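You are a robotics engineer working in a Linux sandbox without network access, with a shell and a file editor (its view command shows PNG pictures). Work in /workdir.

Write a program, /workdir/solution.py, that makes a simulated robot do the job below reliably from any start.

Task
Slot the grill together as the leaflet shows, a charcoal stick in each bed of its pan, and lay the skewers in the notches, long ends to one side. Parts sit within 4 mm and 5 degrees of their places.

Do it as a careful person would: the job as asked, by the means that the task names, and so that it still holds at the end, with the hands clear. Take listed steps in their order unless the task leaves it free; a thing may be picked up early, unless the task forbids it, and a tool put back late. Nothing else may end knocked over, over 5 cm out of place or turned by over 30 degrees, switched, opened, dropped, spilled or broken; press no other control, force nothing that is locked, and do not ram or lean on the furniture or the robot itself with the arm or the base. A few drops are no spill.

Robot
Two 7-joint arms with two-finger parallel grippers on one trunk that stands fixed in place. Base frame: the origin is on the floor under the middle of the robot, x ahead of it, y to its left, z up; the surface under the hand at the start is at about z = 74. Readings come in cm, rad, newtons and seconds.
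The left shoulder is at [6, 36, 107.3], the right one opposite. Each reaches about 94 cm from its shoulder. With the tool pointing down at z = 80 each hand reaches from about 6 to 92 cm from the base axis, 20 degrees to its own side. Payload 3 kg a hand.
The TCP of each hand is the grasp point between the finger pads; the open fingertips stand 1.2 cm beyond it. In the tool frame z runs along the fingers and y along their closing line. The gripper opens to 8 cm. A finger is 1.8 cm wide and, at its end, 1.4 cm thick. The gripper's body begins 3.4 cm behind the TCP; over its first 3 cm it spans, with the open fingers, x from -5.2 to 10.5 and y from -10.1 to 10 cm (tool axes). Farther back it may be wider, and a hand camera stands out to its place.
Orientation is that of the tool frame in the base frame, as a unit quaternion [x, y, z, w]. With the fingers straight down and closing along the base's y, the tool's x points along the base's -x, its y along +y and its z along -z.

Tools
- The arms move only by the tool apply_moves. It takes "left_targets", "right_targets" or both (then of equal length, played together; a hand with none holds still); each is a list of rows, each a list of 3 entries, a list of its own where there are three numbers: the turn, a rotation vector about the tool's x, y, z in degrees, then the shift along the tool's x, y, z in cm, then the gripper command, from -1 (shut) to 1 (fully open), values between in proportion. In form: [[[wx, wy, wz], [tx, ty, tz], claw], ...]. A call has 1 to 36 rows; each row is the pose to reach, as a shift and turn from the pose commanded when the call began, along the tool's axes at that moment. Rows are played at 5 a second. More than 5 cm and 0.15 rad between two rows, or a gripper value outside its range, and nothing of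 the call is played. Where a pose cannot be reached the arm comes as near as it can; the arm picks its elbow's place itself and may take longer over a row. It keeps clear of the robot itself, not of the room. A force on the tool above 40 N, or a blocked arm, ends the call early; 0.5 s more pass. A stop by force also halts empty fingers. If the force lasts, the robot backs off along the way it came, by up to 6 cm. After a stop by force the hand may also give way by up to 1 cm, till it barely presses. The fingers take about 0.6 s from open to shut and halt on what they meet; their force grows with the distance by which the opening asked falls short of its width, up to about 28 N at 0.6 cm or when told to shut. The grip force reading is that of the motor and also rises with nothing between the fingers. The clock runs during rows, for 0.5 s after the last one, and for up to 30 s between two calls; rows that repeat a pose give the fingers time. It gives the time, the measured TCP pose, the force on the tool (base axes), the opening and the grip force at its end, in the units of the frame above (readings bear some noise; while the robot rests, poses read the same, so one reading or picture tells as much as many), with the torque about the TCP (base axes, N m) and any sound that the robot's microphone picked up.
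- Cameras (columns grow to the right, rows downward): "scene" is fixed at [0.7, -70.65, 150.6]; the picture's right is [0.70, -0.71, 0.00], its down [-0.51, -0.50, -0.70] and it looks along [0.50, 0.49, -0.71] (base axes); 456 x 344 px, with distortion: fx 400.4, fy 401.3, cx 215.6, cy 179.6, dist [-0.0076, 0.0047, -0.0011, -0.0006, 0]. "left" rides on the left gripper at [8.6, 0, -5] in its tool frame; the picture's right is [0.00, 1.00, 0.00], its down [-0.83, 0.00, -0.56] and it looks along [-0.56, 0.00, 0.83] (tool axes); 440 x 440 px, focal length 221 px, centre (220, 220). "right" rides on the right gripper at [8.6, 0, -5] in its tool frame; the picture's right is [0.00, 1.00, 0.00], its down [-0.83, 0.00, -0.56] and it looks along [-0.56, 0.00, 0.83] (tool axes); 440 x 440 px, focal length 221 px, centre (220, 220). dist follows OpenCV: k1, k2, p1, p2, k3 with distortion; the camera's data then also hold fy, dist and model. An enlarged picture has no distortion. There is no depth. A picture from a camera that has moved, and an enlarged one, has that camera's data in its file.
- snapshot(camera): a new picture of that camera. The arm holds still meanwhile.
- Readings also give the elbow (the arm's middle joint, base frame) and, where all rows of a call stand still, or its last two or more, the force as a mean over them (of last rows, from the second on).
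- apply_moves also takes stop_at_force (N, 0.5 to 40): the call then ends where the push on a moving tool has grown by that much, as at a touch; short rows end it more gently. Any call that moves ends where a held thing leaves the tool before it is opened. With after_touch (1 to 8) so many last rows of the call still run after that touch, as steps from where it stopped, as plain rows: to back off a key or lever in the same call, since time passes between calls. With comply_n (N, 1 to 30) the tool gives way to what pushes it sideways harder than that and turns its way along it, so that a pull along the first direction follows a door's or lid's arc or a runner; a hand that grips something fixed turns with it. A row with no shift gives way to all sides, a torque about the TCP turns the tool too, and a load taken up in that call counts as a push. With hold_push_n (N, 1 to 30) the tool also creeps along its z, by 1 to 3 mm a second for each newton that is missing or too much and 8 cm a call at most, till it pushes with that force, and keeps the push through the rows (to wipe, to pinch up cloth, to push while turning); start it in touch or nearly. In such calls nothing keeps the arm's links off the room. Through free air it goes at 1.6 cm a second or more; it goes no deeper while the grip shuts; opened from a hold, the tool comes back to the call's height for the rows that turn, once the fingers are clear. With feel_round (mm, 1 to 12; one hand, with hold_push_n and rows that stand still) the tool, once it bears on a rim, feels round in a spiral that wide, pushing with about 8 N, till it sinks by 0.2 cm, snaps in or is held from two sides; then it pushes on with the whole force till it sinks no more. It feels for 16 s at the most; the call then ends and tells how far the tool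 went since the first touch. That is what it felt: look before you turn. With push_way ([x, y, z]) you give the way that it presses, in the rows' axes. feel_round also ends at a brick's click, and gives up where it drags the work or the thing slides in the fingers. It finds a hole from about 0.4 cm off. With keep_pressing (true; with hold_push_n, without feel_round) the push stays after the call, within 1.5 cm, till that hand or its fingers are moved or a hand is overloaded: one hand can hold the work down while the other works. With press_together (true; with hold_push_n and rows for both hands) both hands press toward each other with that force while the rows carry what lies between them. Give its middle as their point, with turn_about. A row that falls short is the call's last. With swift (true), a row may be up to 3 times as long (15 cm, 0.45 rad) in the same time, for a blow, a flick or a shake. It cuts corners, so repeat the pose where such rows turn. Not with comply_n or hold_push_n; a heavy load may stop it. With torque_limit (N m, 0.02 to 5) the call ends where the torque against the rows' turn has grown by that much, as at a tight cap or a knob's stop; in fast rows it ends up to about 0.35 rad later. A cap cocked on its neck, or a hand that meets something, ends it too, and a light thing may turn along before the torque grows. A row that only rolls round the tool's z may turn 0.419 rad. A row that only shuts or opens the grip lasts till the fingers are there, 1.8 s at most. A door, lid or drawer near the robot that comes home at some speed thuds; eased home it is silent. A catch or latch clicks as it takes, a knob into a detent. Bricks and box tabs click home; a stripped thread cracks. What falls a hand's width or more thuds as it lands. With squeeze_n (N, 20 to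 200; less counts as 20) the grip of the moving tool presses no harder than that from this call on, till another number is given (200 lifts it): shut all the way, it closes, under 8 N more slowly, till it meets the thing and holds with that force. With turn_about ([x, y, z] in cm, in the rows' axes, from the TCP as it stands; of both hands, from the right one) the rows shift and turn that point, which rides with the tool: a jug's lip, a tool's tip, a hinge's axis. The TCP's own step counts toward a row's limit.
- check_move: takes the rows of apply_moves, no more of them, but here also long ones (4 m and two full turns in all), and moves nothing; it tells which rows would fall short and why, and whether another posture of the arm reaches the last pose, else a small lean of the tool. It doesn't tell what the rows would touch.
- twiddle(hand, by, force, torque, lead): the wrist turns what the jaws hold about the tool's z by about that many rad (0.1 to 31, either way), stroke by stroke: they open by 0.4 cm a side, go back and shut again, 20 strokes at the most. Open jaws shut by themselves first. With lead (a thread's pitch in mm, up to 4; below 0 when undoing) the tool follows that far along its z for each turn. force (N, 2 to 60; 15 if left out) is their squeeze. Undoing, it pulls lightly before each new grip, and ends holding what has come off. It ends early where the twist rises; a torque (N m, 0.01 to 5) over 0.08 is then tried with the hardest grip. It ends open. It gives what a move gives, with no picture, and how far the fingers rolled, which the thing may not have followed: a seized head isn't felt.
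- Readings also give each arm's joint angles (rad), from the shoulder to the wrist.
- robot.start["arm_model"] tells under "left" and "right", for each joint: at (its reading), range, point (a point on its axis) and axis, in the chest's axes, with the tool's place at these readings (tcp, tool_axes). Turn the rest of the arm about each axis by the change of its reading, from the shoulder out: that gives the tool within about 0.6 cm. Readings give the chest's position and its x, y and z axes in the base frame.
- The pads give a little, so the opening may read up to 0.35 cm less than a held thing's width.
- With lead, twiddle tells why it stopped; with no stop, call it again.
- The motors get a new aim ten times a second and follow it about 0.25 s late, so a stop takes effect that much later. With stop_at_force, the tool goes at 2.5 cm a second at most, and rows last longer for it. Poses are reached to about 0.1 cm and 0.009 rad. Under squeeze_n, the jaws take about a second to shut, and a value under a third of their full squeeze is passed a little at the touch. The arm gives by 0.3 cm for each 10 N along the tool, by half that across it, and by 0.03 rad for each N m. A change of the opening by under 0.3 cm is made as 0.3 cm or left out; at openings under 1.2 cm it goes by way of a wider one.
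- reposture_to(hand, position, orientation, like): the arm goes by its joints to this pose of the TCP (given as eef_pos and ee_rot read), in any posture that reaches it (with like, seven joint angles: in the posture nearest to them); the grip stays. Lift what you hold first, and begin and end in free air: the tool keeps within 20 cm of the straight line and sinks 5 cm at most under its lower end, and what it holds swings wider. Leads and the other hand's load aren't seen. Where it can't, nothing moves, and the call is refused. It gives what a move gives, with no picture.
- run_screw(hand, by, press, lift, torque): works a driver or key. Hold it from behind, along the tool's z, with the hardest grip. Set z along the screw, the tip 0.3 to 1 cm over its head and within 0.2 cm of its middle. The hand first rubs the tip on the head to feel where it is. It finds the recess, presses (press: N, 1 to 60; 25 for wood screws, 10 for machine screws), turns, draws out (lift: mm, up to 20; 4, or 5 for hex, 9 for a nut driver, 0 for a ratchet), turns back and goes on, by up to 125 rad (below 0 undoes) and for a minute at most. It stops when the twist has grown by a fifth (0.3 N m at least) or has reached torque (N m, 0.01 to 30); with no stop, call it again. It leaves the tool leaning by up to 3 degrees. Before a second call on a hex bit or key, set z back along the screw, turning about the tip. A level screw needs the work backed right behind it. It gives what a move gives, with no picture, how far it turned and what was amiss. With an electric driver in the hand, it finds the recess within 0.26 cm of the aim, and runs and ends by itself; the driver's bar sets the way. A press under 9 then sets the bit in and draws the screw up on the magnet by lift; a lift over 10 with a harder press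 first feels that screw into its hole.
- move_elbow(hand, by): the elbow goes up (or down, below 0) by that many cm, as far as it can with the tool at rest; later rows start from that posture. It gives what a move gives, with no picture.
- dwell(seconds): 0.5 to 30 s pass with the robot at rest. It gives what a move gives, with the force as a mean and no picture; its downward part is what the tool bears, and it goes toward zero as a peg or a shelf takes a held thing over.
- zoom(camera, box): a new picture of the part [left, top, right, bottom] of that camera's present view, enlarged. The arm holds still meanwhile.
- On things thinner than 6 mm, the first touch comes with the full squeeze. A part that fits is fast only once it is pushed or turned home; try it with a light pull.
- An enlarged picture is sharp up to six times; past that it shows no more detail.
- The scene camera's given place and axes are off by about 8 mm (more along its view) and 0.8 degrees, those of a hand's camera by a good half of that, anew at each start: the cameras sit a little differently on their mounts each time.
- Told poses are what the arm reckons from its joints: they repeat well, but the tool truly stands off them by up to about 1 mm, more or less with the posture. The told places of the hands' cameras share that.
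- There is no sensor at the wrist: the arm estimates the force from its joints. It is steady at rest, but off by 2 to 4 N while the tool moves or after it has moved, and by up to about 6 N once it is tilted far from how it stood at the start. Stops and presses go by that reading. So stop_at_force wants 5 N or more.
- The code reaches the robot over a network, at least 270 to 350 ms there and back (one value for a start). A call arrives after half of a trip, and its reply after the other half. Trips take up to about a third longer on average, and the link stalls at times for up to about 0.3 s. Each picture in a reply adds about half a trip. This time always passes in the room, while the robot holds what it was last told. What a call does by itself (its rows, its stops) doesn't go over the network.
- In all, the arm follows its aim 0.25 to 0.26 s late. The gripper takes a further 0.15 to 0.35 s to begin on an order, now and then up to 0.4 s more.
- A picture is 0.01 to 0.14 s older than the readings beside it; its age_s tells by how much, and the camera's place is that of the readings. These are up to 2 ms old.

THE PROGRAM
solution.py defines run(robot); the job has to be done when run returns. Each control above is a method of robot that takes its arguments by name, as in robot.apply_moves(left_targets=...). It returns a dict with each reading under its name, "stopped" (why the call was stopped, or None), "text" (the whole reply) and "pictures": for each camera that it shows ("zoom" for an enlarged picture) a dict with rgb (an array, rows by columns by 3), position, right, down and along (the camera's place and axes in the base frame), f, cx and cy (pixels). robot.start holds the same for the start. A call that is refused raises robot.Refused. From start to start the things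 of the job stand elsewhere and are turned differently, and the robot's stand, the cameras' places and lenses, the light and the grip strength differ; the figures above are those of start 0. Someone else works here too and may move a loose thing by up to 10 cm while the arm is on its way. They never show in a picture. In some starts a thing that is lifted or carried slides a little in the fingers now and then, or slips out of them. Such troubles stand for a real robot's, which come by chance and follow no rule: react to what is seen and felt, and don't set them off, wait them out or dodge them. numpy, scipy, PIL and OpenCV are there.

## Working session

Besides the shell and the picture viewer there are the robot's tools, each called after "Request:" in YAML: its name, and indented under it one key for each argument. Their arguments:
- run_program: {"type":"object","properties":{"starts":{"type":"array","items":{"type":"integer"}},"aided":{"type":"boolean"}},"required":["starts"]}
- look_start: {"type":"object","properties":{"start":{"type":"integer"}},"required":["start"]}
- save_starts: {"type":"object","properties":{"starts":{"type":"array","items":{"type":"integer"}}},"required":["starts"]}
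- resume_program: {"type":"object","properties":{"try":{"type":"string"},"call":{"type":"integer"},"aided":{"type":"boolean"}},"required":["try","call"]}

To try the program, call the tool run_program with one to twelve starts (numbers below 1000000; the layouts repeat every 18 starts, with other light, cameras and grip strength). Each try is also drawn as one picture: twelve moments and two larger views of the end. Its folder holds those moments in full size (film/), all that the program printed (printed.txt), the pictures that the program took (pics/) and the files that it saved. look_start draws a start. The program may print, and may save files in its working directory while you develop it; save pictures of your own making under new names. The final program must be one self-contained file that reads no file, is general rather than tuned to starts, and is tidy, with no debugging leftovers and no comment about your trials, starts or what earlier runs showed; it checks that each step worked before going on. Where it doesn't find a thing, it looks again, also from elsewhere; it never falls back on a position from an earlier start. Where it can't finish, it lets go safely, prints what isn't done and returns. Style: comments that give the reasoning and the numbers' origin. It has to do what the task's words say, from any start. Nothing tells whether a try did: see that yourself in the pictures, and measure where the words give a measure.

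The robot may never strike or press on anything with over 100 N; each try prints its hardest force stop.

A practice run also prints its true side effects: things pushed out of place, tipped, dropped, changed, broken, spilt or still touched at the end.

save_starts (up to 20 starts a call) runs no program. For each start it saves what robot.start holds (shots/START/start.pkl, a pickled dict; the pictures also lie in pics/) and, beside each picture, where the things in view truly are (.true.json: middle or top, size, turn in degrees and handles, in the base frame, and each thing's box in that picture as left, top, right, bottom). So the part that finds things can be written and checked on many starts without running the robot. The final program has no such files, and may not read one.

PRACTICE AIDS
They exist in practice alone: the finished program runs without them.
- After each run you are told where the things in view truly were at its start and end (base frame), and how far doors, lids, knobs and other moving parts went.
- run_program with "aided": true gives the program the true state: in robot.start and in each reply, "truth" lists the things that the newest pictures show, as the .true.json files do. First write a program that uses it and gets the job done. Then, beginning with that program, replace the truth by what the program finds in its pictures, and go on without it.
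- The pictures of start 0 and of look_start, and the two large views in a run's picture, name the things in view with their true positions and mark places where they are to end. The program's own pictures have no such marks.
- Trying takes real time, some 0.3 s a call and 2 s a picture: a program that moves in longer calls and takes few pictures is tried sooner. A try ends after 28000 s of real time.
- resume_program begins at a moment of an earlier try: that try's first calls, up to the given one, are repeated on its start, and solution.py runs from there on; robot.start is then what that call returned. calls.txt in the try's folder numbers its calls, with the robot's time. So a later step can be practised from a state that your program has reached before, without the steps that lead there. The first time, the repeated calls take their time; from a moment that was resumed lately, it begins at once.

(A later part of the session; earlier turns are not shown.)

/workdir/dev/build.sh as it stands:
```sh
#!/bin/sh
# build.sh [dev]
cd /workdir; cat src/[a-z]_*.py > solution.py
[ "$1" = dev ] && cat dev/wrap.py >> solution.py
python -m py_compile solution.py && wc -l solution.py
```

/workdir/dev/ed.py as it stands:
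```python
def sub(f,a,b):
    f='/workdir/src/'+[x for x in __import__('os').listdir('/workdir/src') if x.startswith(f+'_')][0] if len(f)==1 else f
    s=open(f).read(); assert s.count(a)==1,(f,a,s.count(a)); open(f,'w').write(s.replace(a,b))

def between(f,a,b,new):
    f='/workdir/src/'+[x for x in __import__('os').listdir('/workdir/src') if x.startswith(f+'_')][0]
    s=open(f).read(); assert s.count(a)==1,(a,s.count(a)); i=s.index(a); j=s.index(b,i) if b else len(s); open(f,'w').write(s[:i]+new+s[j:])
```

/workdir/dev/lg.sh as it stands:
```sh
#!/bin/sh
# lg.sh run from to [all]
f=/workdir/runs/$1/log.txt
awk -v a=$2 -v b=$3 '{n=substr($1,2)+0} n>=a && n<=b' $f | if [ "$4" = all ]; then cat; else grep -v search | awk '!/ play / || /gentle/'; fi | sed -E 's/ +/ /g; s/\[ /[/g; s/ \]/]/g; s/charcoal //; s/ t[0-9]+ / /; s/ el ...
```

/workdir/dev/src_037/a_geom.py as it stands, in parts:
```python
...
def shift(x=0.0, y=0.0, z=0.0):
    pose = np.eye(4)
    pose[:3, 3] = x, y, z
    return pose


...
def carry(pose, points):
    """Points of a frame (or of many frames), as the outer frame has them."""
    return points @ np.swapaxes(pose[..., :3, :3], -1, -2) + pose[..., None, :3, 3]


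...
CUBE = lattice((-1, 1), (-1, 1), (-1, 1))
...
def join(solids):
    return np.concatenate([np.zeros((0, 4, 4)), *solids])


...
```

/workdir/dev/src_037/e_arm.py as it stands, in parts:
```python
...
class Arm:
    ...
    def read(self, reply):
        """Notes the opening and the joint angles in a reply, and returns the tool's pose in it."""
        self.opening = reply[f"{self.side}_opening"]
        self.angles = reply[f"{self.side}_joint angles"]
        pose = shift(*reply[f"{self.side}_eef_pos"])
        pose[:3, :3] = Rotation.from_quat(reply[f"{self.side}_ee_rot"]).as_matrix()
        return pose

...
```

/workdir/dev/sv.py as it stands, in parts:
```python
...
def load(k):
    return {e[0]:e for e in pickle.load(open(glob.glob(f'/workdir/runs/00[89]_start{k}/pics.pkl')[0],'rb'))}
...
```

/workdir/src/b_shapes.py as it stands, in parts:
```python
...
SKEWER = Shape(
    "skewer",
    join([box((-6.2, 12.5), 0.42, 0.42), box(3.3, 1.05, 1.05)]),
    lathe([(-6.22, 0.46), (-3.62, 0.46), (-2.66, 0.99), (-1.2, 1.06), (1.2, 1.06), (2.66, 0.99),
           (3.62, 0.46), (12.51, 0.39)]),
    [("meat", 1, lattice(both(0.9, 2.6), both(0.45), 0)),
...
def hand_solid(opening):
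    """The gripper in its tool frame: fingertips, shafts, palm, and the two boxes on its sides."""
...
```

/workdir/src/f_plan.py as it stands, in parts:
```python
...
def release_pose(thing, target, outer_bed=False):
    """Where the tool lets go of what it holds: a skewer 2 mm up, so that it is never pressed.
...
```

Request:
run_program:
  starts: [54,55,56,57,58,59]
  aided: true

```text
start 54: the program ran to its end; ended at 1104 s after 440 calls; force stops 0; side effects: none; picture: runs/037_start54/film.png
truly, at the start (base frame, cm): grill base middle [55.5, -15.0, 76.0], turned -90.0 degrees; grill end plate middle [51.7, 8.4, 79.8], turned -83.0 degrees; notched side plate middle [50.7, 16.3, 78.6], turned 7.0 degrees; grill end plate middle [52.2, 4.4, 79.8], turned -83.0 degrees; notched side plate middle [51.2, 12.3, 78.6], turned 7.0 degrees; charcoal pan middle [40.6, -14.1, 75.2], turned -96.0 degrees; charcoal stick middle [32.0, 13.5, 75.5], turned 11.0 degrees; charcoal stick middle [60.0, 35.5, 75.5], turned -92.0 degrees; charcoal stick middle [53.6, 24.1, 75.5], turned -108.0 degrees; charcoal stick middle [76.9, 0.3, 75.5], turned 138.0 degrees; pork skewer middle [35.0, -48.5, 76.1], turned -3.0 degrees; pork skewer middle [53.4, -33.1, 75.1], turned -90.0 degrees; pork skewer middle [43.5, -49.0, 76.1], turned -3.0 degrees; pork skewer middle [29.6, -17.8, 75.1], turned 171.0 degrees; pork skewer middle [52.1, -49.5, 76.1], turned -3.0 degrees; pork skewer middle [56.4, -49.7, 76.1], turned -3.0 degrees
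truly, at the end (base frame, cm): grill base middle [55.5, -15.0, 76.0], turned -90.0 degrees; grill end plate middle [55.4, -2.5, 80.6], turned -90.0 degrees; notched side plate middle [50.9, -14.9, 84.4], turned -90.0 degrees; grill end plate middle [55.5, -27.5, 80.6], turned -90.0 degrees; notched side plate middle [60.0, -15.0, 84.4], turned -90.0 degrees; charcoal pan middle [55.4, -15.2, 81.7], turned -90.0 degrees; charcoal stick middle [55.4, -7.0, 82.4], turned 90.0 degrees; charcoal stick middle [55.5, -23.4, 82.4], turned -90.0 degrees; charcoal stick middle [55.4, -12.5, 82.4], turned -89.0 degrees; charcoal stick middle [55.5, -18.0, 82.4], turned 90.0 degrees; pork skewer middle [52.2, -25.1, 87.6], turned -90.0 degrees; pork skewer middle [52.3, -4.7, 87.6], turned -90.0 degrees; pork skewer middle [52.2, -8.1, 87.6], turned -90.0 degrees; pork skewer middle [52.3, -21.8, 87.6], turned -90.0 degrees; pork skewer middle [52.3, -11.5, 87.6], turned -90.0 degrees; pork skewer middle [52.3, -18.4, 87.6], turned -90.0 degrees
The grill is built and laid.
calls 440 time 1103 cpu 69

start 55: the program ran to its end; ended at 1012 s after 403 calls; force stops 0; side effects: none; picture: runs/037_start55/film.png
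truly, at the start (base frame, cm): grill base middle [67.6, -4.1, 76.0], turned -85.0 degrees; grill end plate middle [57.5, 20.7, 79.8], turned -86.0 degrees; notched side plate middle [56.9, 28.6, 78.6], turned 4.0 degrees; grill end plate middle [57.8, 16.7, 79.8], turned -86.0 degrees; notched side plate middle [57.2, 24.6, 78.6], turned 4.0 degrees; charcoal pan middle [47.3, -1.7, 75.2], turned -107.0 degrees; charcoal stick middle [82.9, 39.2, 75.5], turned 84.0 degrees; charcoal stick middle [86.3, 5.6, 75.5], turned -47.0 degrees; charcoal stick middle [46.6, 39.2, 75.5], turned -47.0 degrees; charcoal stick middle [78.3, 17.6, 75.5], turned 18.0 degrees; pork skewer middle [45.0, -36.9, 76.1], turned 4.0 degrees; pork skewer middle [49.3, -36.6, 76.1], turned 4.0 degrees; pork skewer middle [53.6, -36.3, 76.1], turned 4.0 degrees; pork skewer middle [57.9, -36.0, 76.1], turned 4.0 degrees; pork skewer middle [62.2, -35.7, 76.1], turned 4.0 degrees; pork skewer middle [66.5, -35.4, 76.1], turned 4.0 degrees
truly, at the end (base frame, cm): grill base middle [67.6, -4.1, 76.0], turned -85.0 degrees; grill end plate middle [66.6, 8.4, 80.6], turned -85.0 degrees; notched side plate middle [63.1, -4.5, 84.4], turned -85.0 degrees; grill end plate middle [68.6, -16.5, 80.6], turned -85.0 degrees; notched side plate middle [72.1, -3.7, 84.4], turned -85.0 degrees; charcoal pan middle [67.6, -4.0, 81.7], turned -86.0 degrees; charcoal stick middle [68.2, -12.4, 82.4], turned 94.0 degrees; charcoal stick middle [67.0, 4.2, 82.4], turned 94.0 degrees; charcoal stick middle [67.4, -1.3, 82.4], turned -86.0 degrees; charcoal stick middle [67.8, -6.9, 82.4], turned -86.0 degrees; pork skewer middle [64.0, 2.4, 87.6], turned -85.0 degrees; pork skewer middle [64.7, -7.7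, 87.6], turned -85.0 degrees; pork skewer middle [64.5, -4.3, 87.6], turned -85.0 degrees; pork skewer middle [65.2, -14.5, 87.6], turned -85.0 degrees; pork skewer middle [64.9, -11.1, 87.6], turned -85.0 degrees; pork skewer middle [64.2, -1.0, 87.6], turned -85.0 degrees
The grill is built and laid.
calls 403 time 1012 cpu 54

start 56: the program ran to its end; ended at 966 s after 386 calls; force stops 0; side effects: none; picture: runs/037_start56/film.png
truly, at the start (base frame, cm): grill base middle [65.2, -9.0, 76.0], turned -84.0 degrees; grill end plate middle [59.1, 14.8, 79.8], turned -94.0 degrees; notched side plate middle [59.6, 22.7, 78.6], turned -4.0 degrees; grill end plate middle [58.8, 10.8, 79.8], turned -94.0 degrees; notched side plate middle [59.3, 18.8, 78.6], turned -4.0 degrees; charcoal pan middle [48.7, -9.2, 75.2], turned 83.0 degrees; charcoal stick middle [79.3, 30.7, 75.5], turned 45.0 degrees; charcoal stick middle [43.6, 11.1, 75.5], turned -139.0 degrees; charcoal stick middle [57.0, 32.1, 75.5], turned -3.0 degrees; charcoal stick middle [82.3, 18.4, 75.5], turned 13.0 degrees; pork skewer middle [48.0, -39.9, 76.1], turned -5.0 degrees; pork skewer middle [42.2, -38.2, 75.1], turned 178.0 degrees; pork skewer middle [56.6, -40.7, 76.1], turned -5.0 degrees; pork skewer middle [60.8, -41.1, 76.1], turned -5.0 degrees; pork skewer middle [65.1, -41.5, 76.1], turned -5.0 degrees; pork skewer middle [69.4, -41.9, 76.1], turned -5.0 degrees
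truly, at the end (base frame, cm): grill base middle [65.2, -9.0, 76.0], turned -84.0 degrees; grill end plate middle [64.0, 3.5, 80.6], turned -84.0 degrees; notched side plate middle [60.7, -9.4, 84.4], turned -84.0 degrees; grill end plate middle [66.4, -21.4, 80.6], turned -84.0 degrees; notched side plate middle [69.7, -8.6, 84.4], turned -84.0 degrees; charcoal pan middle [65.2, -9.2, 81.7], turned 96.0 degrees; charcoal stick middle [65.0, -6.4, 82.4], turned 96.0 degrees; charcoal stick middle [65.5, -12.0, 82.4], turned -84.0 degrees; charcoal stick middle [66.1, -17.4, 82.4], turned -84.0 degrees; charcoal stick middle [64.4, -1.0, 82.4], turned 96.0 degrees; pork skewer middle [61.1, 0.9, 87.6], turned -84.0 degrees; pork skewer middle [62.7, -16.1, 87.6], turned -84.0 degrees; pork skewer middle [61.8, -5.9, 87.6], turned -84.0 degrees; pork skewer middle [62.1, -9.3, 87.6], turned -84.0 degrees; pork skewer middle [62.4, -12.7, 87.6], turned -84.0 degrees; pork skewer middle [61.4, -2.5, 87.6], turned -84.0 degrees
The grill is built and laid.
calls 386 time 965 cpu 56

start 57: the program ran to its end; ended at 1076 s after 428 calls; force stops 0; side effects: none; picture: runs/037_start57/film.png
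truly, at the start (base frame, cm): grill base middle [62.7, 3.8, 76.0], turned -91.0 degrees; grill end plate middle [57.0, 33.1, 79.8], turned -105.0 degrees; notched side plate middle [59.2, 40.8, 78.6], turned -15.0 degrees; grill end plate middle [56.0, 29.2, 79.8], turned -105.0 degrees; notched side plate middle [58.1, 36.9, 78.6], turned -15.0 degrees; charcoal pan middle [47.6, 6.2, 75.2], turned -93.0 degrees; charcoal stick middle [43.1, 25.0, 75.5], turned -66.0 degrees; charcoal stick middle [64.7, 55.9, 75.5], turned -164.0 degrees; charcoal stick middle [81.3, 19.0, 75.5], turned 144.0 degrees; charcoal stick middle [70.9, 27.0, 75.5], turned 169.0 degrees; pork skewer middle [42.7, -28.7, 75.2], turned 81.0 degrees; pork skewer middle [51.6, -27.3, 76.1], turned 3.0 degrees; pork skewer middle [55.9, -27.1, 76.1], turned 3.0 degrees; pork skewer middle [60.2, -26.9, 76.1], turned 3.0 degrees; pork skewer middle [64.5, -26.7, 76.1], turned 3.0 degrees; pork skewer middle [68.8, -26.5, 76.1], turned 3.0 degrees
truly, at the end (base frame, cm): grill base middle [62.7, 3.8, 76.0], turned -91.0 degrees; grill end plate middle [62.9, 16.2, 80.6], turned -91.0 degrees; notched side plate middle [58.2, 3.8, 84.4], turned -91.0 degrees; grill end plate middle [62.5, -8.8, 80.6], turned -91.0 degrees; notched side plate middle [67.2, 3.7, 84.4], turned -91.0 degrees; charcoal pan middle [62.7, 3.7, 81.7], turned -91.0 degrees; charcoal stick middle [62.6, -4.7, 82.4], turned -91.0 degrees; charcoal stick middle [62.8, 12.1, 82.4], turned 89.0 degrees; charcoal stick middle [62.8, 6.5, 82.4], turned 89.0 degrees; charcoal stick middle [62.7, 0.9, 82.4], turned 90.0 degrees; pork skewer middle [59.4, -6.4, 87.6], turned -90.0 degrees; pork skewer middle [59.7,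 13.9, 87.6], turned -91.0 degrees; pork skewer middle [59.7, 7.1, 87.6], turned -91.0 degrees; pork skewer middle [59.6, 10.5, 87.6], turned -91.0 degrees; pork skewer middle [59.6, 3.7, 87.6], turned -91.0 degrees; pork skewer middle [59.5, 0.3, 87.6], turned -91.0 degrees
#33 Trouble: the charcoal stick is not where it should be.
The grill is built and laid.
calls 428 time 1075 cpu 88

start 58: the program ran to its end; ended at 1146 s after 453 calls; force stops 0; side effects: none; picture: runs/037_start58/film.png
truly, at the start (base frame, cm): grill base middle [54.9, -3.5, 76.0], turned -83.0 degrees; grill end plate middle [48.1, 21.1, 79.8], turned -96.0 degrees; notched side plate middle [48.9, 29.1, 78.6], turned -6.0 degrees; grill end plate middle [47.6, 17.1, 79.8], turned -96.0 degrees; notched side plate middle [48.5, 25.1, 78.6], turned -6.0 degrees; charcoal pan middle [39.4, -5.8, 75.2], turned -90.0 degrees; charcoal stick middle [60.4, 36.6, 75.5], turned -90.0 degrees; charcoal stick middle [38.3, 42.1, 75.5], turned -173.0 degrees; charcoal stick middle [49.8, 44.1, 75.5], turned 149.0 degrees; charcoal stick middle [70.2, 2.4, 75.5], turned -130.0 degrees; pork skewer middle [30.7, -25.2, 75.1], turned 178.0 degrees; pork skewer middle [41.0, -39.6, 76.1], turned -174.0 degrees; pork skewer middle [45.7, -39.6, 76.1], turned 2.0 degrees; pork skewer middle [50.0, -39.4, 76.1], turned 2.0 degrees; pork skewer middle [50.0, -23.9, 75.1], turned 83.0 degrees; pork skewer middle [58.6, -39.1, 76.1], turned 2.0 degrees
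truly, at the end (base frame, cm): grill base middle [54.9, -3.5, 76.0], turned -83.0 degrees; grill end plate middle [53.4, 9.0, 80.6], turned -83.0 degrees; notched side plate middle [50.4, -4.0, 84.4], turned -83.0 degrees; grill end plate middle [56.4, -15.9, 80.6], turned -83.0 degrees; notched side plate middle [59.4, -2.9, 84.4], turned -83.0 degrees; charcoal pan middle [55.0, -3.6, 81.7], turned -83.0 degrees; charcoal stick middle [54.1, 4.8, 82.4], turned -83.0 degrees; charcoal stick middle [54.7, -0.9, 82.4], turned 97.0 degrees; charcoal stick middle [55.2, -6.3, 82.4], turned 97.0 degrees; charcoal stick middle [56.1, -11.8, 82.4], turned -83.0 degrees; pork skewer middle [52.3, -7.2, 87.6], turned -83.0 degrees; pork skewer middle [52.9, -10.6, 87.6], turned -83.0 degrees; pork skewer middle [53.0, -14.0, 87.6], turned -83.0 degrees; pork skewer middle [51.8, -3.9, 87.6], turned -83.0 degrees; pork skewer middle [50.5, 6.3, 87.6], turned -83.0 degrees; pork skewer middle [51.0, 2.9, 87.6], turned -83.0 degrees
#98 Trouble: the hand met something on its way to the pan.
#319 Trouble: the skewer slipped out of the fingers.
The grill is built and laid.
calls 453 time 1145 cpu 75

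start 59: the program ran to its end; ended at 1174 s after 453 calls; force stops 0; side effects: none; picture: runs/037_start59/film.png
truly, at the start (base frame, cm): grill base middle [69.7, -2.1, 76.0], turned 95.0 degrees; grill end plate middle [58.1, 26.4, 79.8], turned -94.0 degrees; notched side plate middle [58.7, 34.4, 78.6], turned -4.0 degrees; grill end plate middle [57.8, 22.4, 79.8], turned -94.0 degrees; notched side plate middle [58.4, 30.4, 78.6], turned -4.0 degrees; charcoal pan middle [47.2, -3.2, 75.2], turned -91.0 degrees; charcoal stick middle [78.9, 30.6, 75.5], turned -127.0 degrees; charcoal stick middle [49.7, 16.0, 75.5], turned 91.0 degrees; charcoal stick middle [67.1, 47.5, 75.5], turned 158.0 degrees; charcoal stick middle [52.5, 50.8, 75.5], turned -153.0 degrees; pork skewer middle [42.0, -30.4, 75.2], turned 75.0 degrees; pork skewer middle [50.2, -32.5, 76.1], turned -5.0 degrees; pork skewer middle [54.5, -27.5, 76.1], turned -2.0 degrees; pork skewer middle [58.8, -33.2, 76.1], turned -5.0 degrees; pork skewer middle [63.1, -33.5, 76.1], turned -5.0 degrees; pork skewer middle [67.4, -33.8, 76.1], turned -5.0 degrees
truly, at the end (base frame, cm): grill base middle [69.7, -2.1, 76.0], turned 95.0 degrees; grill end plate middle [68.5, 10.4, 80.6], turned -85.0 degrees; notched side plate middle [65.2, -2.5, 84.4], turned -85.0 degrees; grill end plate middle [70.7, -14.6, 80.6], turned -85.0 degrees; notched side plate middle [74.1, -1.7, 84.4], turned -85.0 degrees; charcoal pan middle [69.6, -2.3, 81.7], turned -85.0 degrees; charcoal stick middle [69.0, 6.0, 82.4], turned -85.0 degrees; charcoal stick middle [69.4, 0.3, 82.4], turned 95.0 degrees; charcoal stick middle [70.4, -10.6, 82.4], turned 95.0 degrees; charcoal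 stick middle [69.9, -5.2, 82.4], turned 95.0 degrees; pork skewer middle [67.4, -12.5, 87.6], turned -50.0 degrees; pork skewer middle [66.8, -5.8, 87.6], turned -85.0 degrees; pork skewer middle [67.0, -9.2, 87.6], turned -85.0 degrees; pork skewer middle [66.5, -2.4, 87.6], turned -85.0 degrees; pork skewer middle [66.2, 1.0, 87.6], turned -85.0 degrees; pork skewer middle [66.1, 4.4, 87.6], turned -85.0 degrees
#36 Trouble: the end plate slipped out of the fingers.
The grill is built and laid.
calls 453 time 1174 cpu 84
```

```bash
cd /workdir; python dev/final.py '037_*'; cat > dev/sticks.py <<'E'
import pickle,sys,re,numpy as np
for r in sys.argv[1:]:
    st,calls=pickle.load(open(f'/workdir/runs/{r}/rec.pkl','rb')); last=None
    for n,c in enumerate(calls,1):
        T=c[2].get('truth')
        if T and n<260:
            s=[(t['name'][9],t['centre'][:2]) for t in T if 'charcoal' in t['name'] and 80<t['centre'][2]<88]
            s=' '.join(f"{a}{b[0]},{b[1]}" for a,b in s)
            if s and s!=last and s[0]=='p': print(r[-2:],n,s); last=s
E
python dev/sticks.py 037_start54 037_start56; grep -E "PLAN|fit (charcoal stick|pan) 1 " runs/037_start54/log.txt | awk '/PLAN/{on=($0~/ (pan|stick) cost/)} on' | awk '/PLAN/ || !/75\.[45]/' | sed -E 's/ +/ /g; s/\[ /[/g; s/ \]/]/g; s/charcoal //; s/ t[0-9]+ / /; s/-0\. /0 /g; s/ cost.* to / to /; s/ grip/ g/' | cut -c1-130
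```

```text
037_start54 pan [-0.2   0.07] st x [-0.  -0.2 -0.3 -0.4] y [ 0.   -0.02  0.06  0.03] max base 0.40 pan 0.21 sk 0.19 6
037_start55 pan [ 0.07 -0.01] st x [ 0.05 -0.04 -0.03 -0.11] y [ 0.07  0.03 -0.02 -0.06] max base 0.13 pan 0.19 sk 0.12 7
037_start56 pan [-0.23  0.02] st x [-0.08 -0.25 -0.23 -0.39] y [-0.09 -0.01 -0.05  0.03] max base 0.39 pan 0.19 sk 0.06 6
037_start57 pan [-0.03 -0.  ] st x [-0.03 -0.03 -0.03 -0.03] y [-0.03 -0.05 -0.06  0.03] max base 0.06 pan 0.06 sk 0.13 6
037_start58 pan [-0.14 -0.08] st x [-0.02 -0.05 -0.23 -0.1 ] y [-0.19  0.04 -0.11 -0.19] max base 0.25 pan 0.17 sk 0.31 6
037_start59 pan [-0.2   0.05] st x [-0.13 -0.31 -0.4  -0.39 -0.28] y [-0.02  0.01 -0.08  0.02 -0.08] max base 0.41 pan 0.24 sk 0.20 7
54 108 p55.4,-15.0
54 128 p55.4,-15.0 s55.4,-23.2
54 133 p55.4,-15.2 s55.5,-23.4
54 149 p55.4,-15.2 s55.5,-23.4 s55.4,-17.7
54 154 p55.4,-15.2 s55.5,-23.4 s55.5,-17.9
54 186 p55.4,-15.2 s55.5,-23.4 s55.5,-12.4 s55.5,-17.9
54 191 p55.4,-15.2 s55.5,-23.4 s55.4,-12.4 s55.5,-17.9
54 220 p55.4,-15.2 s55.4,-12.4 s55.5,-17.9
54 230 p55.4,-15.2 s55.5,-6.8 s55.5,-23.4 s55.4,-12.4 s55.5,-17.9
54 235 p55.4,-15.2 s55.4,-7.0 s55.5,-23.4 s55.4,-12.5 s55.5,-18.0
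56 93 p65.2,-9.0
56 112 p65.2,-9.0 s66.0,-17.2
56 117 p65.2,-9.2 s66.1,-17.4
56 132 p65.2,-9.2 s65.4,-11.8 s66.1,-17.4
56 137 p65.2,-9.2 s65.6,-12.0 s66.1,-17.4
56 153 p65.2,-9.2 s65.1,-6.4 s65.6,-12.0 s66.1,-17.4
56 158 p65.2,-9.2 s65.0,-6.4 s65.5,-12.0 s66.1,-17.4
56 174 p65.2,-9.2 s65.0,-6.4 s65.5,-12.0 s66.1,-17.4 s64.5,-0.9
56 179 p65.2,-9.3 s65.0,-6.4 s65.6,-12.0 s66.1,-17.4 s64.4,-1.0
56 200 p65.2,-9.3 s65.0,-6.5 s65.6,-12.1 s66.1,-17.5 s64.4,-1.1
56 203 p65.2,-9.2 s65.0,-6.4 s65.5,-12.0 s66.1,-17.4 s64.4,-1.0
56 222 p65.2,-9.3 s65.0,-6.5 s65.6,-12.1 s66.1,-17.4 s64.4,-1.0
56 225 p65.2,-9.2 s65.0,-6.4 s65.5,-12.0 s66.1,-17.4 s64.4,-1.0
#89 PLAN left pan to [55.61 -14.98 80.49] y90.1 g [0. -3.85 -2.5 0 0 -180.] 1.5s
#94 fit pan 1 [40.7 -14.16 73.87] y84.1 step [-0.13 -0.14 -0.13 0 0.02 -0.08] sup 0.81 err [0.1 -0.06 -0.13]
#105 fit pan 1 [55.65 -14.8 88.01] y90.1 step [0.14 0.05 0.02 0.23 -0.14 -0.] sup 0.94 err [-0.05 0.19 -0.09]
#108 fit pan 1 [55.34 -14.83 80.46] y90.2 step [-0.01 0.08 -0.07 0.4 -0.09 0.28] sup 0.89 err [-0.05 0.17 -0.14]
#111 fit pan 1 [55.35 -14.83 80.41] y90.2 step [-0.01 0.08 -0.09 0.23 -0.26 0.29] sup 0.91 err [-0.05 0.16 -0.09]
#111 PLAN left stick to [55.39 -23.24 82.27] y0.2 g [0. 0. -0.62 0. 0. 0.] 0.4s
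#128 fit pan 1 [55.47 -14.94 80.37] y90.3 step [-0.11 -0.12 -0.04 0. 0.01 0.1] sup 0.97 err [0.08 0.05 -0.13]
#128 fit stick 1 [55.44 -23.17 86.71] y0.2 step [0. 0. -0.06 0 0. 0.02] sup 0.89 err [0.04 0.03 -0.09]
#133 fit stick 1 [55.58 -23.37 82.24] y0.7 step [0.05 -0.02 0. 0 0 0.36] sup 0.90 err [0.08 0.03 -0.16]
#133 PLAN left stick to [55.49 -17.75 82.26] y0.3 g [0. 0. -0.62 0. 0. 0.] 0.3s
#149 fit pan 1 [55.47 -15.17 80.36] y90.3 step [-0.23 0. -0.01 0 0.02 -0.04] sup 0.95 err [0.08 0.02 -0.14]
#149 fit stick 1 [55.5 -17.66 86.68] y0.5 step [0.05 0. -0.12 -0.02 -0.08 -0.01] sup 0.99 err [0.1 0.04 -0.12]
#154 fit stick 1 [55.58 -17.88 82.25] y0.7 step [0.08 0.1 0 0. 0 0.38] sup 0.93 err [0.08 0.02 -0.15]
#154 PLAN left stick to [60. 33. 75.5] y180.0 g [0. -0.8 -0.4 0. 0. -90.] 8.6s
#170 PLAN left stick to [55.46 -12.38 82.28] y-179.7 g [0. 0. -0.62 0 0 -180.] 0.2s
#186 fit pan 1 [55.5 -15.19 80.36] y90.2 step [-0.02 -0.03 0 0 0.02 -0.11] sup 0.92 err [0.1 0.01 -0.14]
#186 fit stick 1 [55.54 -12.34 86.75] y-179.8 step [-0.05 -0.01 -0.05 -0.01 -0.21 -0.01] sup 0.94 err [0.04 0.06 -0.15]
#191 fit stick 1 [55.51 -12.37 82.27] y-179.1 step [-0.02 -0.03 0 0 0. 0.72] sup 0.96 err [0.11 0.03 -0.13]
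#191 PLAN right stick to [39. -6. 75.5] y-60.0 g [2.37 0. -0.6 25.05 0. -178.25] 2.6s
#213 PLAN left stick to [55.48 -6.79 82.29] y0.2 g [0. 0. -0.62 0. 0. 0.] 0.3s
#230 fit pan 1 [55.52 -15.17 80.38] y90.4 step [0.02 -0.02 0.02 0. 0.01 0.21] sup 0.92 err [0.13 0.03 -0.12]
#230 fit stick 1 [55.56 -6.75 86.65] y0.3 step [0.03 0.01 -0.08 0.01 0.22 0.09] sup 0.90 err [0.06 0.05 -0.05]
#235 fit stick 1 [55.44 -6.91 82.31] y0.3 step [-0.03 -0.13 0 0 0 -0.06] sup 0.96 err [0.04 0.09 -0.09]
```

```bash
cd /workdir && dev/lg.sh 037_start54 128 133 all | grep play; dev/lg.sh 037_start54 230 235 all | grep play; grep -A0 "PLAN.*stick" runs/037_start57/log.txt | sed -E 's/ +/ /g; s/ cost.* to / to /' | cut -c1-150;  python dev/sticks.py 037_start57 037_start59 | cut -c1-90; ls runs/037_start54/pics | sed -n '25,40p' | tr '\n' ' '
```

```text
#129 play l 3 [55.53 -23.36 87.39] y-179.7 off 0.09 0.3 op 3.35 F [-0.4, 0.2, 0.0] 
#130 play l 11 [55.53 -23.36 84.] y-179.7 off 0.07 0.3 op 3.35 F [-0.5, -0.4, 1.5]
#131 play l 2 [55.53 -23.36 84.] y-179.7 off 0.05 0.3 op 3.75 F [-0.3, -0.4, 2.0] 
#132 play l 5 [55.56 -23.4 92.] y-179.7 off 0.11 0.3 op 3.75 F [1.0, -0.8, -1.3] 
#231 play l 3 [55.44 -6.79 87.34] y-179.7 off 0.09 0.3 op 3.35 F [0.2, 0.6, -0.8] 
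#232 play l 11 [55.44 -6.79 84.07] y-179.7 off 0.12 0.3 op 3.35 F [0.1, 0.3, 1.8]
#233 play l 2 [55.44 -6.79 84.07] y-179.7 off 0.11 0.3 op 3.75 F [-0.5, 0.3, 0.8] 
#234 play l 5 [55.45 -6.82 92.07] y-179.7 off 0.07 0.3 op 3.75 F [0.6, 0.3, -0.6] 
#27 t51 PLAN left charcoal stick to [78. 6. 75.5] y-120.0 grip [ -1.34 0.05 -0.57 2.41 22.92 -11.84] 4.7s
--
#116 t292 PLAN right charcoal stick to [62.55 -4.68 82.37] y179.7 grip [ 0. 0. -0.62 0. 0. 0. ] 0.7s
--
#139 t345 PLAN left charcoal stick to [62.62 0.85 82.36] y-0.8 grip [ 0. 0. -0.62 0. 0. 0. ] 0.7s
--
#159 t392 PLAN left charcoal stick to [62.7 6.49 82.32] y-0.6 grip [ 0. 0. -0.62 0. 0. 0. ] 0.7s
--
#179 t429 PLAN left charcoal stick to [62.76 12.1 82.32] y179.3 grip [ 0. 0. -0.62 -0. -0. -180. ] 0.7s
57 113 p62.7,3.8
57 116 p62.7,3.7
57 134 p62.7,3.7 s62.6,-4.7
57 154 p62.7,3.7 s62.6,-4.7 s62.7,0.8
57 159 p62.7,3.7 s62.6,-4.7 s62.7,0.9
57 174 p62.7,3.7 s62.6,-4.7 s62.9,6.4 s62.7,0.9
57 179 p62.7,3.7 s62.6,-4.7 s62.8,6.5 s62.7,0.9
57 195 p62.7,3.7 s62.6,-4.7 s62.7,12.1 s62.8,6.5 s62.7,0.9
57 200 p62.7,3.7 s62.6,-4.7 s62.8,12.1 s62.8,6.5 s62.7,0.9
57 205 p62.7,3.7 s62.6,-4.7 s62.8,12.1
57 214 p62.7,3.7 s62.6,-4.7 s62.8,12.1 s62.8,6.5 s62.7,0.9
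59 121 p69.6,-2.1
59 141 p69.6,-2.1 s70.1,-10.6
59 146 p69.6,-2.4 s70.4,-10.7
59 161 p69.6,-2.4 s70.4,-10.7 s69.9,-4.9
59 166 p69.6,-2.4 s70.4,-10.6 s69.9,-5.2
59 182 p69.6,-2.4 s69.3,0.3 s70.4,-10.6 s69.9,-5.2
59 187 p69.6,-2.4 s69.4,0.3 s70.4,-10.6 s69.9,-5.2
59 203 p69.6,-2.4 s69.0,6.0 s69.4,0.3 s70.4,-10.6 s69.9,-5.2
59 208 p69.6,-2.4 s69.0,5.9 s69.5,0.3 s70.4,-10.7 s69.9,-5.2
59 229 p69.6,-2.4 s69.0,5.9 s69.5,0.3 s70.4,-10.6 s69.9,-5.2
025_zoom.json 025_zoom.png 026_right.json 026_right.png 029_right.json 029_right.png 031_right.json 031_right.png 034_right.json 034_right.png 038_right.json 038_right.png 042_right.json 042_right.png 056_right.json 056_right.png 
```

```bash
cd /workdir && python - <<'E'
exec(open('/workdir/dev/ed.py').read())
between('f','def release_pose','def on_grill','''def release_pose(thing, target, outer_bed=False):
    """Where the tool lets go of what it holds: a skewer 2 mm up, so that it is never pressed.

    In an outer bed a finger would push the pan aside by its end wall, whose rim is 5 mm over the
    stick's middle. So the fingertips stay 3 mm over that, and the stick slides down between them.
    """
    tool, rise = target @ inv(thing.local), 0.2 if thing.shape is SKEWER else 0.03
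    if outer_bed:
        tips = carry(tool @ hand_solid(0), CUBE)[..., 2].min()
        rise = np.clip(target[2, 3] + 0.8 - tips, rise, 1.6)
    return shift(z=rise) @ tool


''')
E
dev/lg.sh 037_start58 89 100 | cut -c1-150; grep -E "PLAN|TROUBLE" runs/037_start58/log.txt | sed -n '4,8p' | sed -E 's/ +/ /g' | cut -c1-170; grep "fit skewer 8" runs/037_start59/log.txt | tail -7 | sed -E 's/ +/ /g' | cut -c1-150
```

```text
#90 fit base 1 [54.97 -3.59 73.84] y-83.1 step [0.3 0.09 -0.16 -0.03 -0.02 0.12] sup 0.90 err [0.07 -0.09 -0.16]
#90 fit end plate 1 [53.4 9.07 75.64] y6.6 step [0.01 -0.05 -0.02 0.01 -0.05 -0.18] sup 0.90 err [-0.01 0.16 0.04]
#90 PLAN left pan cost 0.0 from [39.44 -5.61 73.96] y-89.7 to [54.85 -3.3 80.56] y-83.3 grip [0. 3.85 -2.5 0. 0. 0.] 0.5s
#96 fit pan 1 [39.47 -5.85 73.88] y-90.0 step [0.24 0.02 -0.12 0. 0.01 -0.3] sup 0.91 err [0.07 -0.05 -0.12]
#98 REPLY stopped in row 19 (left hand): the force on the tool changed by as much as was asked; the commanded pose now lies on the row's line, as far 
#98 play l 23 [43.32 -5.85 76.38] y90.0 off 1.26 0.3 op 1.99 F [1.4, 0.3, 2.0]
#98 TROUBLE the hand met something on its way to the pan
#90 t229 PLAN left pan cost 0.0 from [39.44 -5.61 73.96] y-89.7 to [54.85 -3.3 80.56] y-83.3 grip [ 0. 3.85 -2.5 0. 0. 0. ] 0.5s
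#98 t254 TROUBLE the hand met something on its way to the pan
#116 t297 PLAN left pan cost 0.0 from [ 41.3 -13.56 73.92] y88.9 to [55.02 -3.31 80.5 ] y96.9 grip [ 0. 3.85 -2.5 -0. -0. -180. ] 0.4s
#136 t356 PLAN right charcoal stick cost 0.1 from [70.33 2.56 75.5 ] y139.9 to [ 55.94 -11.59 82.38] y-173.4 grip [ 0. 0. -0.62 -0. -0. -180. ] 0.6s
#158 t409 PLAN left charcoal stick cost 0.2 from [49.96 44.19 75.49] y59.2 to [55.42 -6.14 82.41] y6.8 grip [ 0. 0. -0.62 0. 0. 0. ] 0.4s
#453 t1174 fit skewer 8 [70.15 -8.91 87.55] y-175.1 step [ 0.01 0.02 -0.01 -0.01 -0.38 -0.24] sup 0.79 err [ 0.01 0.02 -0.04]
#453 t1174 fit skewer 8 [69.89 -5.51 87.53] y-175.0 step [-0.03 0.02 -0.04 -0.01 -0.38 -0.19] sup 0.79 err [-0.05 0.01 -0.05]
#453 t1174 fit skewer 8 [ 70.5 -12.28 87.54] y-174.9 step [-0.04 0.06 -0.03 -0.03 -0.3 0. ] sup 0.82 err [-0.04 -0.06 -0.05]
#453 t1174 fit skewer 8 [69.33 1.26 87.52] y-175.0 step [ 0. 0. -0.05 -0. -0.05 -0.17] sup 0.86 err [-0.01 -0.01 -0.08]
#453 t1174 fit skewer 8 [69.58 -2.12 87.53] y-174.9 step [-0.02 -0.01 -0.04 -0.01 -0.31 -0.11] sup 0.86 err [-0.06 -0. -0.05]
#453 t1174 fit skewer 8 [68.8 8.04 87.5 ] y-174.9 step [-0.08 0.02 -0.07 0. -0.67 -0.06] sup 0.80 err [-0.44 3.36 -0.08]
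#453 t1174 fit skewer 8 [69.23 4.68 87.52] y-175.0 step [-0.05 -0.05 -0.04 -0. -0.62 -0.24] sup 0.83 err [-0.01 -0. -0.07]
```

```bash
cd /workdir && dev/build.sh dev; cp -r src dev/src_038
```

```text
2138 solution.py
```

Request:
run_program:
  starts: [60,61,62,63,64,65]
  aided: true

```text
start 60: the program ran to its end; ended at 1076 s after 456 calls; force stops 0; side effects: none; picture: runs/038_start60/film.png
truly, at the start (base frame, cm): grill base middle [75.1, -11.7, 76.0], turned -179.0 degrees; grill end plate middle [61.7, 10.2, 79.8], turned -92.0 degrees; notched side plate middle [62.0, 18.2, 78.6], turned -2.0 degrees; grill end plate middle [61.6, 6.2, 79.8], turned -92.0 degrees; notched side plate middle [61.9, 14.2, 78.6], turned -2.0 degrees; charcoal pan middle [48.9, -13.7, 75.2], turned -94.0 degrees; charcoal stick middle [44.4, 9.4, 75.5], turned 90.0 degrees; charcoal stick middle [61.2, 31.5, 75.5], turned -24.0 degrees; charcoal stick middle [83.2, 4.5, 75.5], turned -137.0 degrees; charcoal stick middle [89.2, 25.3, 75.5], turned -2.0 degrees; pork skewer middle [48.1, -52.2, 76.1], turned 13.0 degrees; pork skewer middle [52.3, -51.3, 76.1], turned 13.0 degrees; pork skewer middle [56.5, -50.3, 76.1], turned 13.0 degrees; pork skewer middle [60.7, -49.4, 76.1], turned 13.0 degrees; pork skewer middle [69.8, -29.7, 75.1], turned 67.0 degrees; pork skewer middle [69.1, -47.5, 76.1], turned 13.0 degrees
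truly, at the end (base frame, cm): grill base middle [70.5, -14.7, 76.0], turned -179.0 degrees; grill end plate middle [83.0, -14.6, 80.6], turned -179.0 degrees; notched side plate middle [70.4, -10.2, 84.4], turned 1.0 degrees; grill end plate middle [58.0, -14.9, 80.6], turned -179.0 degrees; notched side plate middle [70.5, -19.3, 84.4], turned 1.0 degrees; charcoal pan middle [70.5, -14.8, 81.7], turned -179.0 degrees; charcoal stick middle [78.9, -14.6, 82.4], turned 1.0 degrees; charcoal stick middle [62.0, -14.8, 82.4], turned 1.0 degrees; charcoal stick middle [67.7, -14.8, 82.4], turned -179.0 degrees; charcoal stick middle [73.2, -14.6, 82.4], turned 1.0 degrees; pork skewer middle [80.7, -17.8, 87.6], turned 0.0 degrees; pork skewer middle [60.3, -18.0, 87.6], turned 0.0 degrees; pork skewer middle [73.9, -17.9, 87.6], turned 0.0 degrees; pork skewer middle [70.5, -17.8, 87.6], turned 0.0 degrees; pork skewer middle [77.3, -18.0, 87.6], turned 0.0 degrees; pork skewer middle [67.1, -17.8, 87.6], turned 0.0 degrees
#102 Trouble: the left arm has no free way.
The grill is built and laid.
calls 456 time 1076 cpu 72

start 61: the program ran to its end; ended at 1026 s after 417 calls; force stops 0; side effects: none; picture: runs/038_start61/film.png
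truly, at the start (base frame, cm): grill base middle [65.5, 2.4, 76.0], turned -87.0 degrees; grill end plate middle [58.9, 29.8, 79.8], turned -95.0 degrees; notched side plate middle [59.6, 37.8, 78.6], turned -5.0 degrees; grill end plate middle [58.6, 25.8, 79.8], turned -95.0 degrees; notched side plate middle [59.3, 33.8, 78.6], turned -5.0 degrees; charcoal pan middle [47.6, 3.1, 75.2], turned 75.0 degrees; charcoal stick middle [45.6, 49.7, 75.5], turned 39.0 degrees; charcoal stick middle [43.2, 22.8, 75.5], turned 173.0 degrees; charcoal stick middle [62.3, 52.5, 75.5], turned 53.0 degrees; charcoal stick middle [81.5, 12.2, 75.5], turned 66.0 degrees; pork skewer middle [49.2, -31.8, 76.1], turned 4.0 degrees; pork skewer middle [53.5, -31.5, 76.1], turned 4.0 degrees; pork skewer middle [57.8, -31.3, 76.1], turned 4.0 degrees; pork skewer middle [62.1, -31.0, 76.1], turned 4.0 degrees; pork skewer middle [66.4, -30.7, 76.1], turned 4.0 degrees; pork skewer middle [70.6, -30.4, 76.1], turned 4.0 degrees
truly, at the end (base frame, cm): grill base middle [65.5, 2.4, 76.0], turned -87.0 degrees; grill end plate middle [64.9, 14.8, 80.6], turned -87.0 degrees; notched side plate middle [61.1, 2.1, 84.4], turned -87.0 degrees; grill end plate middle [66.4, -10.1, 80.6], turned -87.0 degrees; notched side plate middle [70.1, 2.6, 84.4], turned -87.0 degrees; charcoal pan middle [65.6, 2.3, 81.7], turned 93.0 degrees; charcoal stick middle [65.4, 5.1, 82.4], turned -87.0 degrees; charcoal stick middle [66.0, -5.9, 82.4], turned 93.0 degrees; charcoal stick middle [65.8, -0.5, 82.4], turned 93.0 degrees; charcoal stick middle [65.1, 10.8, 82.4], turned 93.0 degrees; pork skewer middle [62.9, -4.6, 87.6], turned -86.0 degrees; pork skewer middle [62.5, 2.1, 87.6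], turned -86.0 degrees; pork skewer middle [62.6, -1.3, 87.6], turned -86.0 degrees; pork skewer middle [61.7, 12.3, 87.6], turned -86.0 degrees; pork skewer middle [62.4, 5.6, 87.6], turned -86.0 degrees; pork skewer middle [62.1, 8.9, 87.6], turned -86.0 degrees
#59 Trouble: the end plate slipped out of the fingers.
The grill is built and laid.
calls 417 time 1026 cpu 61

start 62: the program ran to its end; ended at 930 s after 381 calls; force stops 0; side effects: none; picture: runs/038_start62/film.png
truly, at the start (base frame, cm): grill base middle [67.0, -7.7, 76.0], turned -169.0 degrees; grill end plate middle [51.4, 11.8, 79.8], turned -89.0 degrees; notched side plate middle [51.3, 19.8, 78.6], turned 1.0 degrees; grill end plate middle [51.5, 7.8, 79.8], turned -89.0 degrees; notched side plate middle [51.4, 15.8, 78.6], turned 1.0 degrees; charcoal pan middle [33.0, -13.6, 75.2], turned -88.0 degrees; charcoal stick middle [42.7, 31.6, 75.5], turned -85.0 degrees; charcoal stick middle [42.9, -5.8, 75.5], turned -40.0 degrees; charcoal stick middle [80.3, 17.5, 75.5], turned 38.0 degrees; charcoal stick middle [67.1, 9.4, 75.5], turned 177.0 degrees; pork skewer middle [38.7, -50.5, 76.1], turned 9.0 degrees; pork skewer middle [43.0, -49.8, 76.1], turned 9.0 degrees; pork skewer middle [47.2, -49.1, 76.1], turned 9.0 degrees; pork skewer middle [53.4, -47.3, 76.1], turned 5.0 degrees; pork skewer middle [42.5, -23.8, 75.1], turned 178.0 degrees; pork skewer middle [60.0, -47.1, 76.1], turned 9.0 degrees
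truly, at the end (base frame, cm): grill base middle [67.0, -7.7, 76.0], turned -169.0 degrees; grill end plate middle [79.2, -5.2, 80.6], turned -169.0 degrees; notched side plate middle [66.0, -3.4, 84.4], turned 12.0 degrees; grill end plate middle [54.7, -10.3, 80.6], turned -169.0 degrees; notched side plate middle [67.8, -12.2, 84.4], turned 12.0 degrees; charcoal pan middle [66.9, -7.8, 81.7], turned 12.0 degrees; charcoal stick middle [64.1, -8.4, 82.4], turned -169.0 degrees; charcoal stick middle [58.7, -9.5, 82.4], turned 12.0 degrees; charcoal stick middle [69.7, -7.3, 82.4], turned 11.0 degrees; charcoal stick middle [75.1, -6.1, 82.4], turned -168.0 degrees; pork skewer middle [64.2, -11.4, 87.6], turned 11.0 degrees; pork skewer middle [60.9, -12.3, 87.6], turned 11.0 degrees; pork skewer middle [67.6, -10.9, 87.6], turned 11.0 degrees; pork skewer middle [77.5, -8.8, 87.6], turned 11.0 degrees; pork skewer middle [74.2, -9.5, 87.6], turned 11.0 degrees; pork skewer middle [70.9, -10.1, 87.6], turned 11.0 degrees
The grill is built and laid.
calls 381 time 930 cpu 52

start 63: the program ran to its end; ended at 985 s after 397 calls; force stops 0; side effects: none; picture: runs/038_start63/film.png
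truly, at the start (base frame, cm): grill base middle [75.5, 5.0, 76.0], turned -90.0 degrees; grill end plate middle [63.9, 28.7, 79.8], turned -97.0 degrees; notched side plate middle [64.8, 36.6, 78.6], turned -7.0 degrees; grill end plate middle [63.4, 24.7, 79.8], turned -97.0 degrees; notched side plate middle [64.4, 32.7, 78.6], turned -7.0 degrees; charcoal pan middle [56.8, 4.3, 75.2], turned -70.0 degrees; charcoal stick middle [64.8, 44.7, 75.5], turned -134.0 degrees; charcoal stick middle [85.4, 26.7, 75.5], turned 38.0 degrees; charcoal stick middle [68.6, 55.8, 75.5], turned -87.0 degrees; charcoal stick middle [86.5, 43.7, 75.5], turned -148.0 degrees; pork skewer middle [54.2, -26.9, 76.1], turned 170.0 degrees; pork skewer middle [60.6, -25.8, 76.1], turned -11.0 degrees; pork skewer middle [64.8, -26.6, 76.1], turned -11.0 degrees; pork skewer middle [69.0, -27.5, 76.1], turned -11.0 degrees; pork skewer middle [73.2, -28.3, 76.1], turned -11.0 degrees; pork skewer middle [77.7, -26.3, 76.1], turned -12.0 degrees
truly, at the end (base frame, cm): grill base middle [74.1, 5.1, 76.0], turned -90.0 degrees; grill end plate middle [74.1, 17.5, 80.6], turned -90.0 degrees; notched side plate middle [69.7, 5.0, 84.4], turned -90.0 degrees; grill end plate middle [74.2, -7.5, 80.6], turned -90.0 degrees; notched side plate middle [78.6, 5.0, 84.4], turned -90.0 degrees; charcoal pan middle [74.1, 5.1, 81.7], turned -90.0 degrees; charcoal stick middle [74.1, 7.8, 82.4], turned 90.0 degrees; charcoal stick middle [74.1, 13.3, 82.4], turned 90.0 degrees; charcoal stick middle [74.1, -3.3, 82.4], turned -90.0 degrees; charcoal stick middle [74.1, 2.3, 82.4], turned -89.0 degrees; pork skewer middle [71.0, 15.2, 87.6], turned -90.0 degrees; pork skewer middle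 [71.1, -5.2, 87.6], turned -90.0 degrees; pork skewer middle [71.0, -1.8, 87.6], turned -90.0 degrees; pork skewer middle [71.0, 1.6, 87.6], turned -90.0 degrees; pork skewer middle [70.9, 8.4, 87.6], turned -90.0 degrees; pork skewer middle [70.8, 5.0, 87.6], turned -90.0 degrees
The grill is built and laid.
calls 397 time 984 cpu 55

start 64: the program ran to its end; ended at 1092 s after 426 calls; force stops 0; side effects: none; picture: runs/038_start64/film.png
truly, at the start (base frame, cm): grill base middle [63.6, -10.2, 76.0], turned -85.0 degrees; grill end plate middle [68.3, 14.2, 79.8], turned -94.0 degrees; notched side plate middle [68.9, 22.2, 78.6], turned -4.0 degrees; grill end plate middle [68.0, 10.2, 79.8], turned -94.0 degrees; notched side plate middle [68.6, 18.2, 78.6], turned -4.0 degrees; charcoal pan middle [47.2, -5.9, 75.2], turned -87.0 degrees; charcoal stick middle [44.8, 21.7, 75.5], turned 124.0 degrees; charcoal stick middle [43.3, 12.6, 75.5], turned -109.0 degrees; charcoal stick middle [53.7, 36.6, 75.5], turned 133.0 degrees; charcoal stick middle [79.9, 32.8, 75.5], turned 177.0 degrees; pork skewer middle [49.2, -45.6, 76.1], turned 0.0 degrees; pork skewer middle [53.5, -45.6, 76.1], turned 0.0 degrees; pork skewer middle [42.7, -40.7, 75.1], turned -174.0 degrees; pork skewer middle [62.1, -45.5, 76.1], turned 0.0 degrees; pork skewer middle [66.4, -45.5, 76.1], turned 0.0 degrees; pork skewer middle [79.7, -14.4, 75.1], turned -173.0 degrees
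truly, at the end (base frame, cm): grill base middle [63.6, -10.2, 76.0], turned -85.0 degrees; grill end plate middle [62.6, 2.3, 80.6], turned -85.0 degrees; notched side plate middle [68.2, -9.7, 84.4], turned -85.0 degrees; grill end plate middle [64.8, -22.6, 80.6], turned -85.0 degrees; notched side plate middle [59.2, -10.5, 84.4], turned -85.0 degrees; charcoal pan middle [63.7, -10.2, 81.7], turned -85.0 degrees; charcoal stick middle [64.4, -18.6, 82.4], turned 95.0 degrees; charcoal stick middle [64.0, -13.0, 82.4], turned -85.0 degrees; charcoal stick middle [63.0, -1.9, 82.4], turned 95.0 degrees; charcoal stick middle [63.6, -7.5, 82.4], turned 95.0 degrees; pork skewer middle [61.4, -20.6, 87.6], turned -85.0 degrees; pork skewer middle [61.2, -17.2, 87.6], turned -85.0 degrees; pork skewer middle [60.2, -7.0, 87.6], turned -85.0 degrees; pork skewer middle [60.9, -13.8, 87.6], turned -85.0 degrees; pork skewer middle [60.5, -10.4, 87.6], turned -85.0 degrees; pork skewer middle [59.7, -0.2, 87.6], turned -85.0 degrees
#371 Trouble: the skewer is not where it should be.
The grill is built and laid.
calls 426 time 1091 cpu 61

start 65: the program ran to its end; ended at 927 s after 378 calls; force stops 0; side effects: none; picture: runs/038_start65/film.png
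truly, at the start (base frame, cm): grill base middle [58.1, -1.1, 76.0], turned -85.0 degrees; grill end plate middle [55.0, 22.7, 79.8], turned -89.0 degrees; notched side plate middle [54.9, 30.7, 78.6], turned 1.0 degrees; grill end plate middle [55.1, 18.7, 79.8], turned -89.0 degrees; notched side plate middle [54.9, 26.7, 78.6], turned 1.0 degrees; charcoal pan middle [40.0, 0.6, 75.2], turned 80.0 degrees; charcoal stick middle [42.8, 38.3, 75.5], turned 110.0 degrees; charcoal stick middle [66.2, 44.2, 75.5], turned -118.0 degrees; charcoal stick middle [33.8, 41.1, 75.5], turned 134.0 degrees; charcoal stick middle [53.1, 38.5, 75.5], turned 99.0 degrees; pork skewer middle [31.3, -24.7, 75.1], turned -1.0 degrees; pork skewer middle [41.4, -30.9, 76.1], turned -2.0 degrees; pork skewer middle [45.7, -31.0, 76.1], turned -2.0 degrees; pork skewer middle [50.0, -31.2, 76.1], turned -2.0 degrees; pork skewer middle [54.3, -31.3, 76.1], turned -2.0 degrees; pork skewer middle [58.6, -31.5, 76.1], turned -2.0 degrees
truly, at the end (base frame, cm): grill base middle [58.1, -1.1, 76.0], turned -85.0 degrees; grill end plate middle [56.9, 11.4, 80.6], turned -84.0 degrees; notched side plate middle [53.7, -1.5, 84.4], turned -84.0 degrees; grill end plate middle [59.4, -13.5, 80.6], turned -84.0 degrees; notched side plate middle [62.6, -0.6, 84.4], turned -84.0 degrees; charcoal pan middle [58.1, -1.0, 81.7], turned 96.0 degrees; charcoal stick middle [57.3, 7.3, 82.4], turned 96.0 degrees; charcoal stick middle [59.0, -9.5, 82.4], turned -84.0 degrees; charcoal stick middle [58.4, -3.8, 82.4], turned 96.0 degrees; charcoal stick middle [57.9, 1.8, 82.4], turned 96.0 degrees; pork skewer middle [56.0, -11.5, 87.6], turned -84.0 degrees; pork skewer middle [54.6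, 2.0, 87.6], turned -84.0 degrees; pork skewer middle [54.5, 5.4, 87.6], turned -84.0 degrees; pork skewer middle [55.6, -8.1, 87.6], turned -84.0 degrees; pork skewer middle [55.5, -4.7, 87.6], turned -84.0 degrees; pork skewer middle [55.0, -1.3, 87.6], turned -84.0 degrees
The grill is built and laid.
calls 378 time 926 cpu 54
```

```bash
cd /workdir; python dev/final.py '038_*'
```

```text
038_start60 pan [-0.   -0.07] st x [-0.1 -0.  -0.1  0. ] y [ 0.04 -0.03  0.1   0.03] max base 0.14 pan 0.19 sk 0.20 6
038_start61 pan [-0.07  0.  ] st x [ 0.12 -0.07 -0.06  0.05] y [ 0.1  -0.03  0.04 -0.01] max base 0.16 pan 0.21 sk 0.15 6
038_start62 pan [-0.08 -0.05] st x [-0.05 -0.14 -0.04 -0.1 ] y [-0.04 -0.07 -0.13 -0.06] max base 0.16 pan 0.09 sk 0.14 6
038_start63 pan [0.07 0.03] st x [ 0.07  0.07 -0.03 -0.13] y [0.07 0.04 0.02 0.  ] max base 0.13 pan 0.20 sk 0.18 6
038_start64 pan [-0.04 -0.03] st x [-0.07 -0.05 -0.14 -0.11] y [ 0.01 -0.08 -0.17 -0.06] max base 0.22 pan 0.17 sk 0.27 7
038_start65 pan [0.07 0.03] st x [-0.08  0.05  0.08  0.01] y [-0.02  0.01 -0.05 -0.01] max base 0.09 pan 0.15 sk 0.18 6
```

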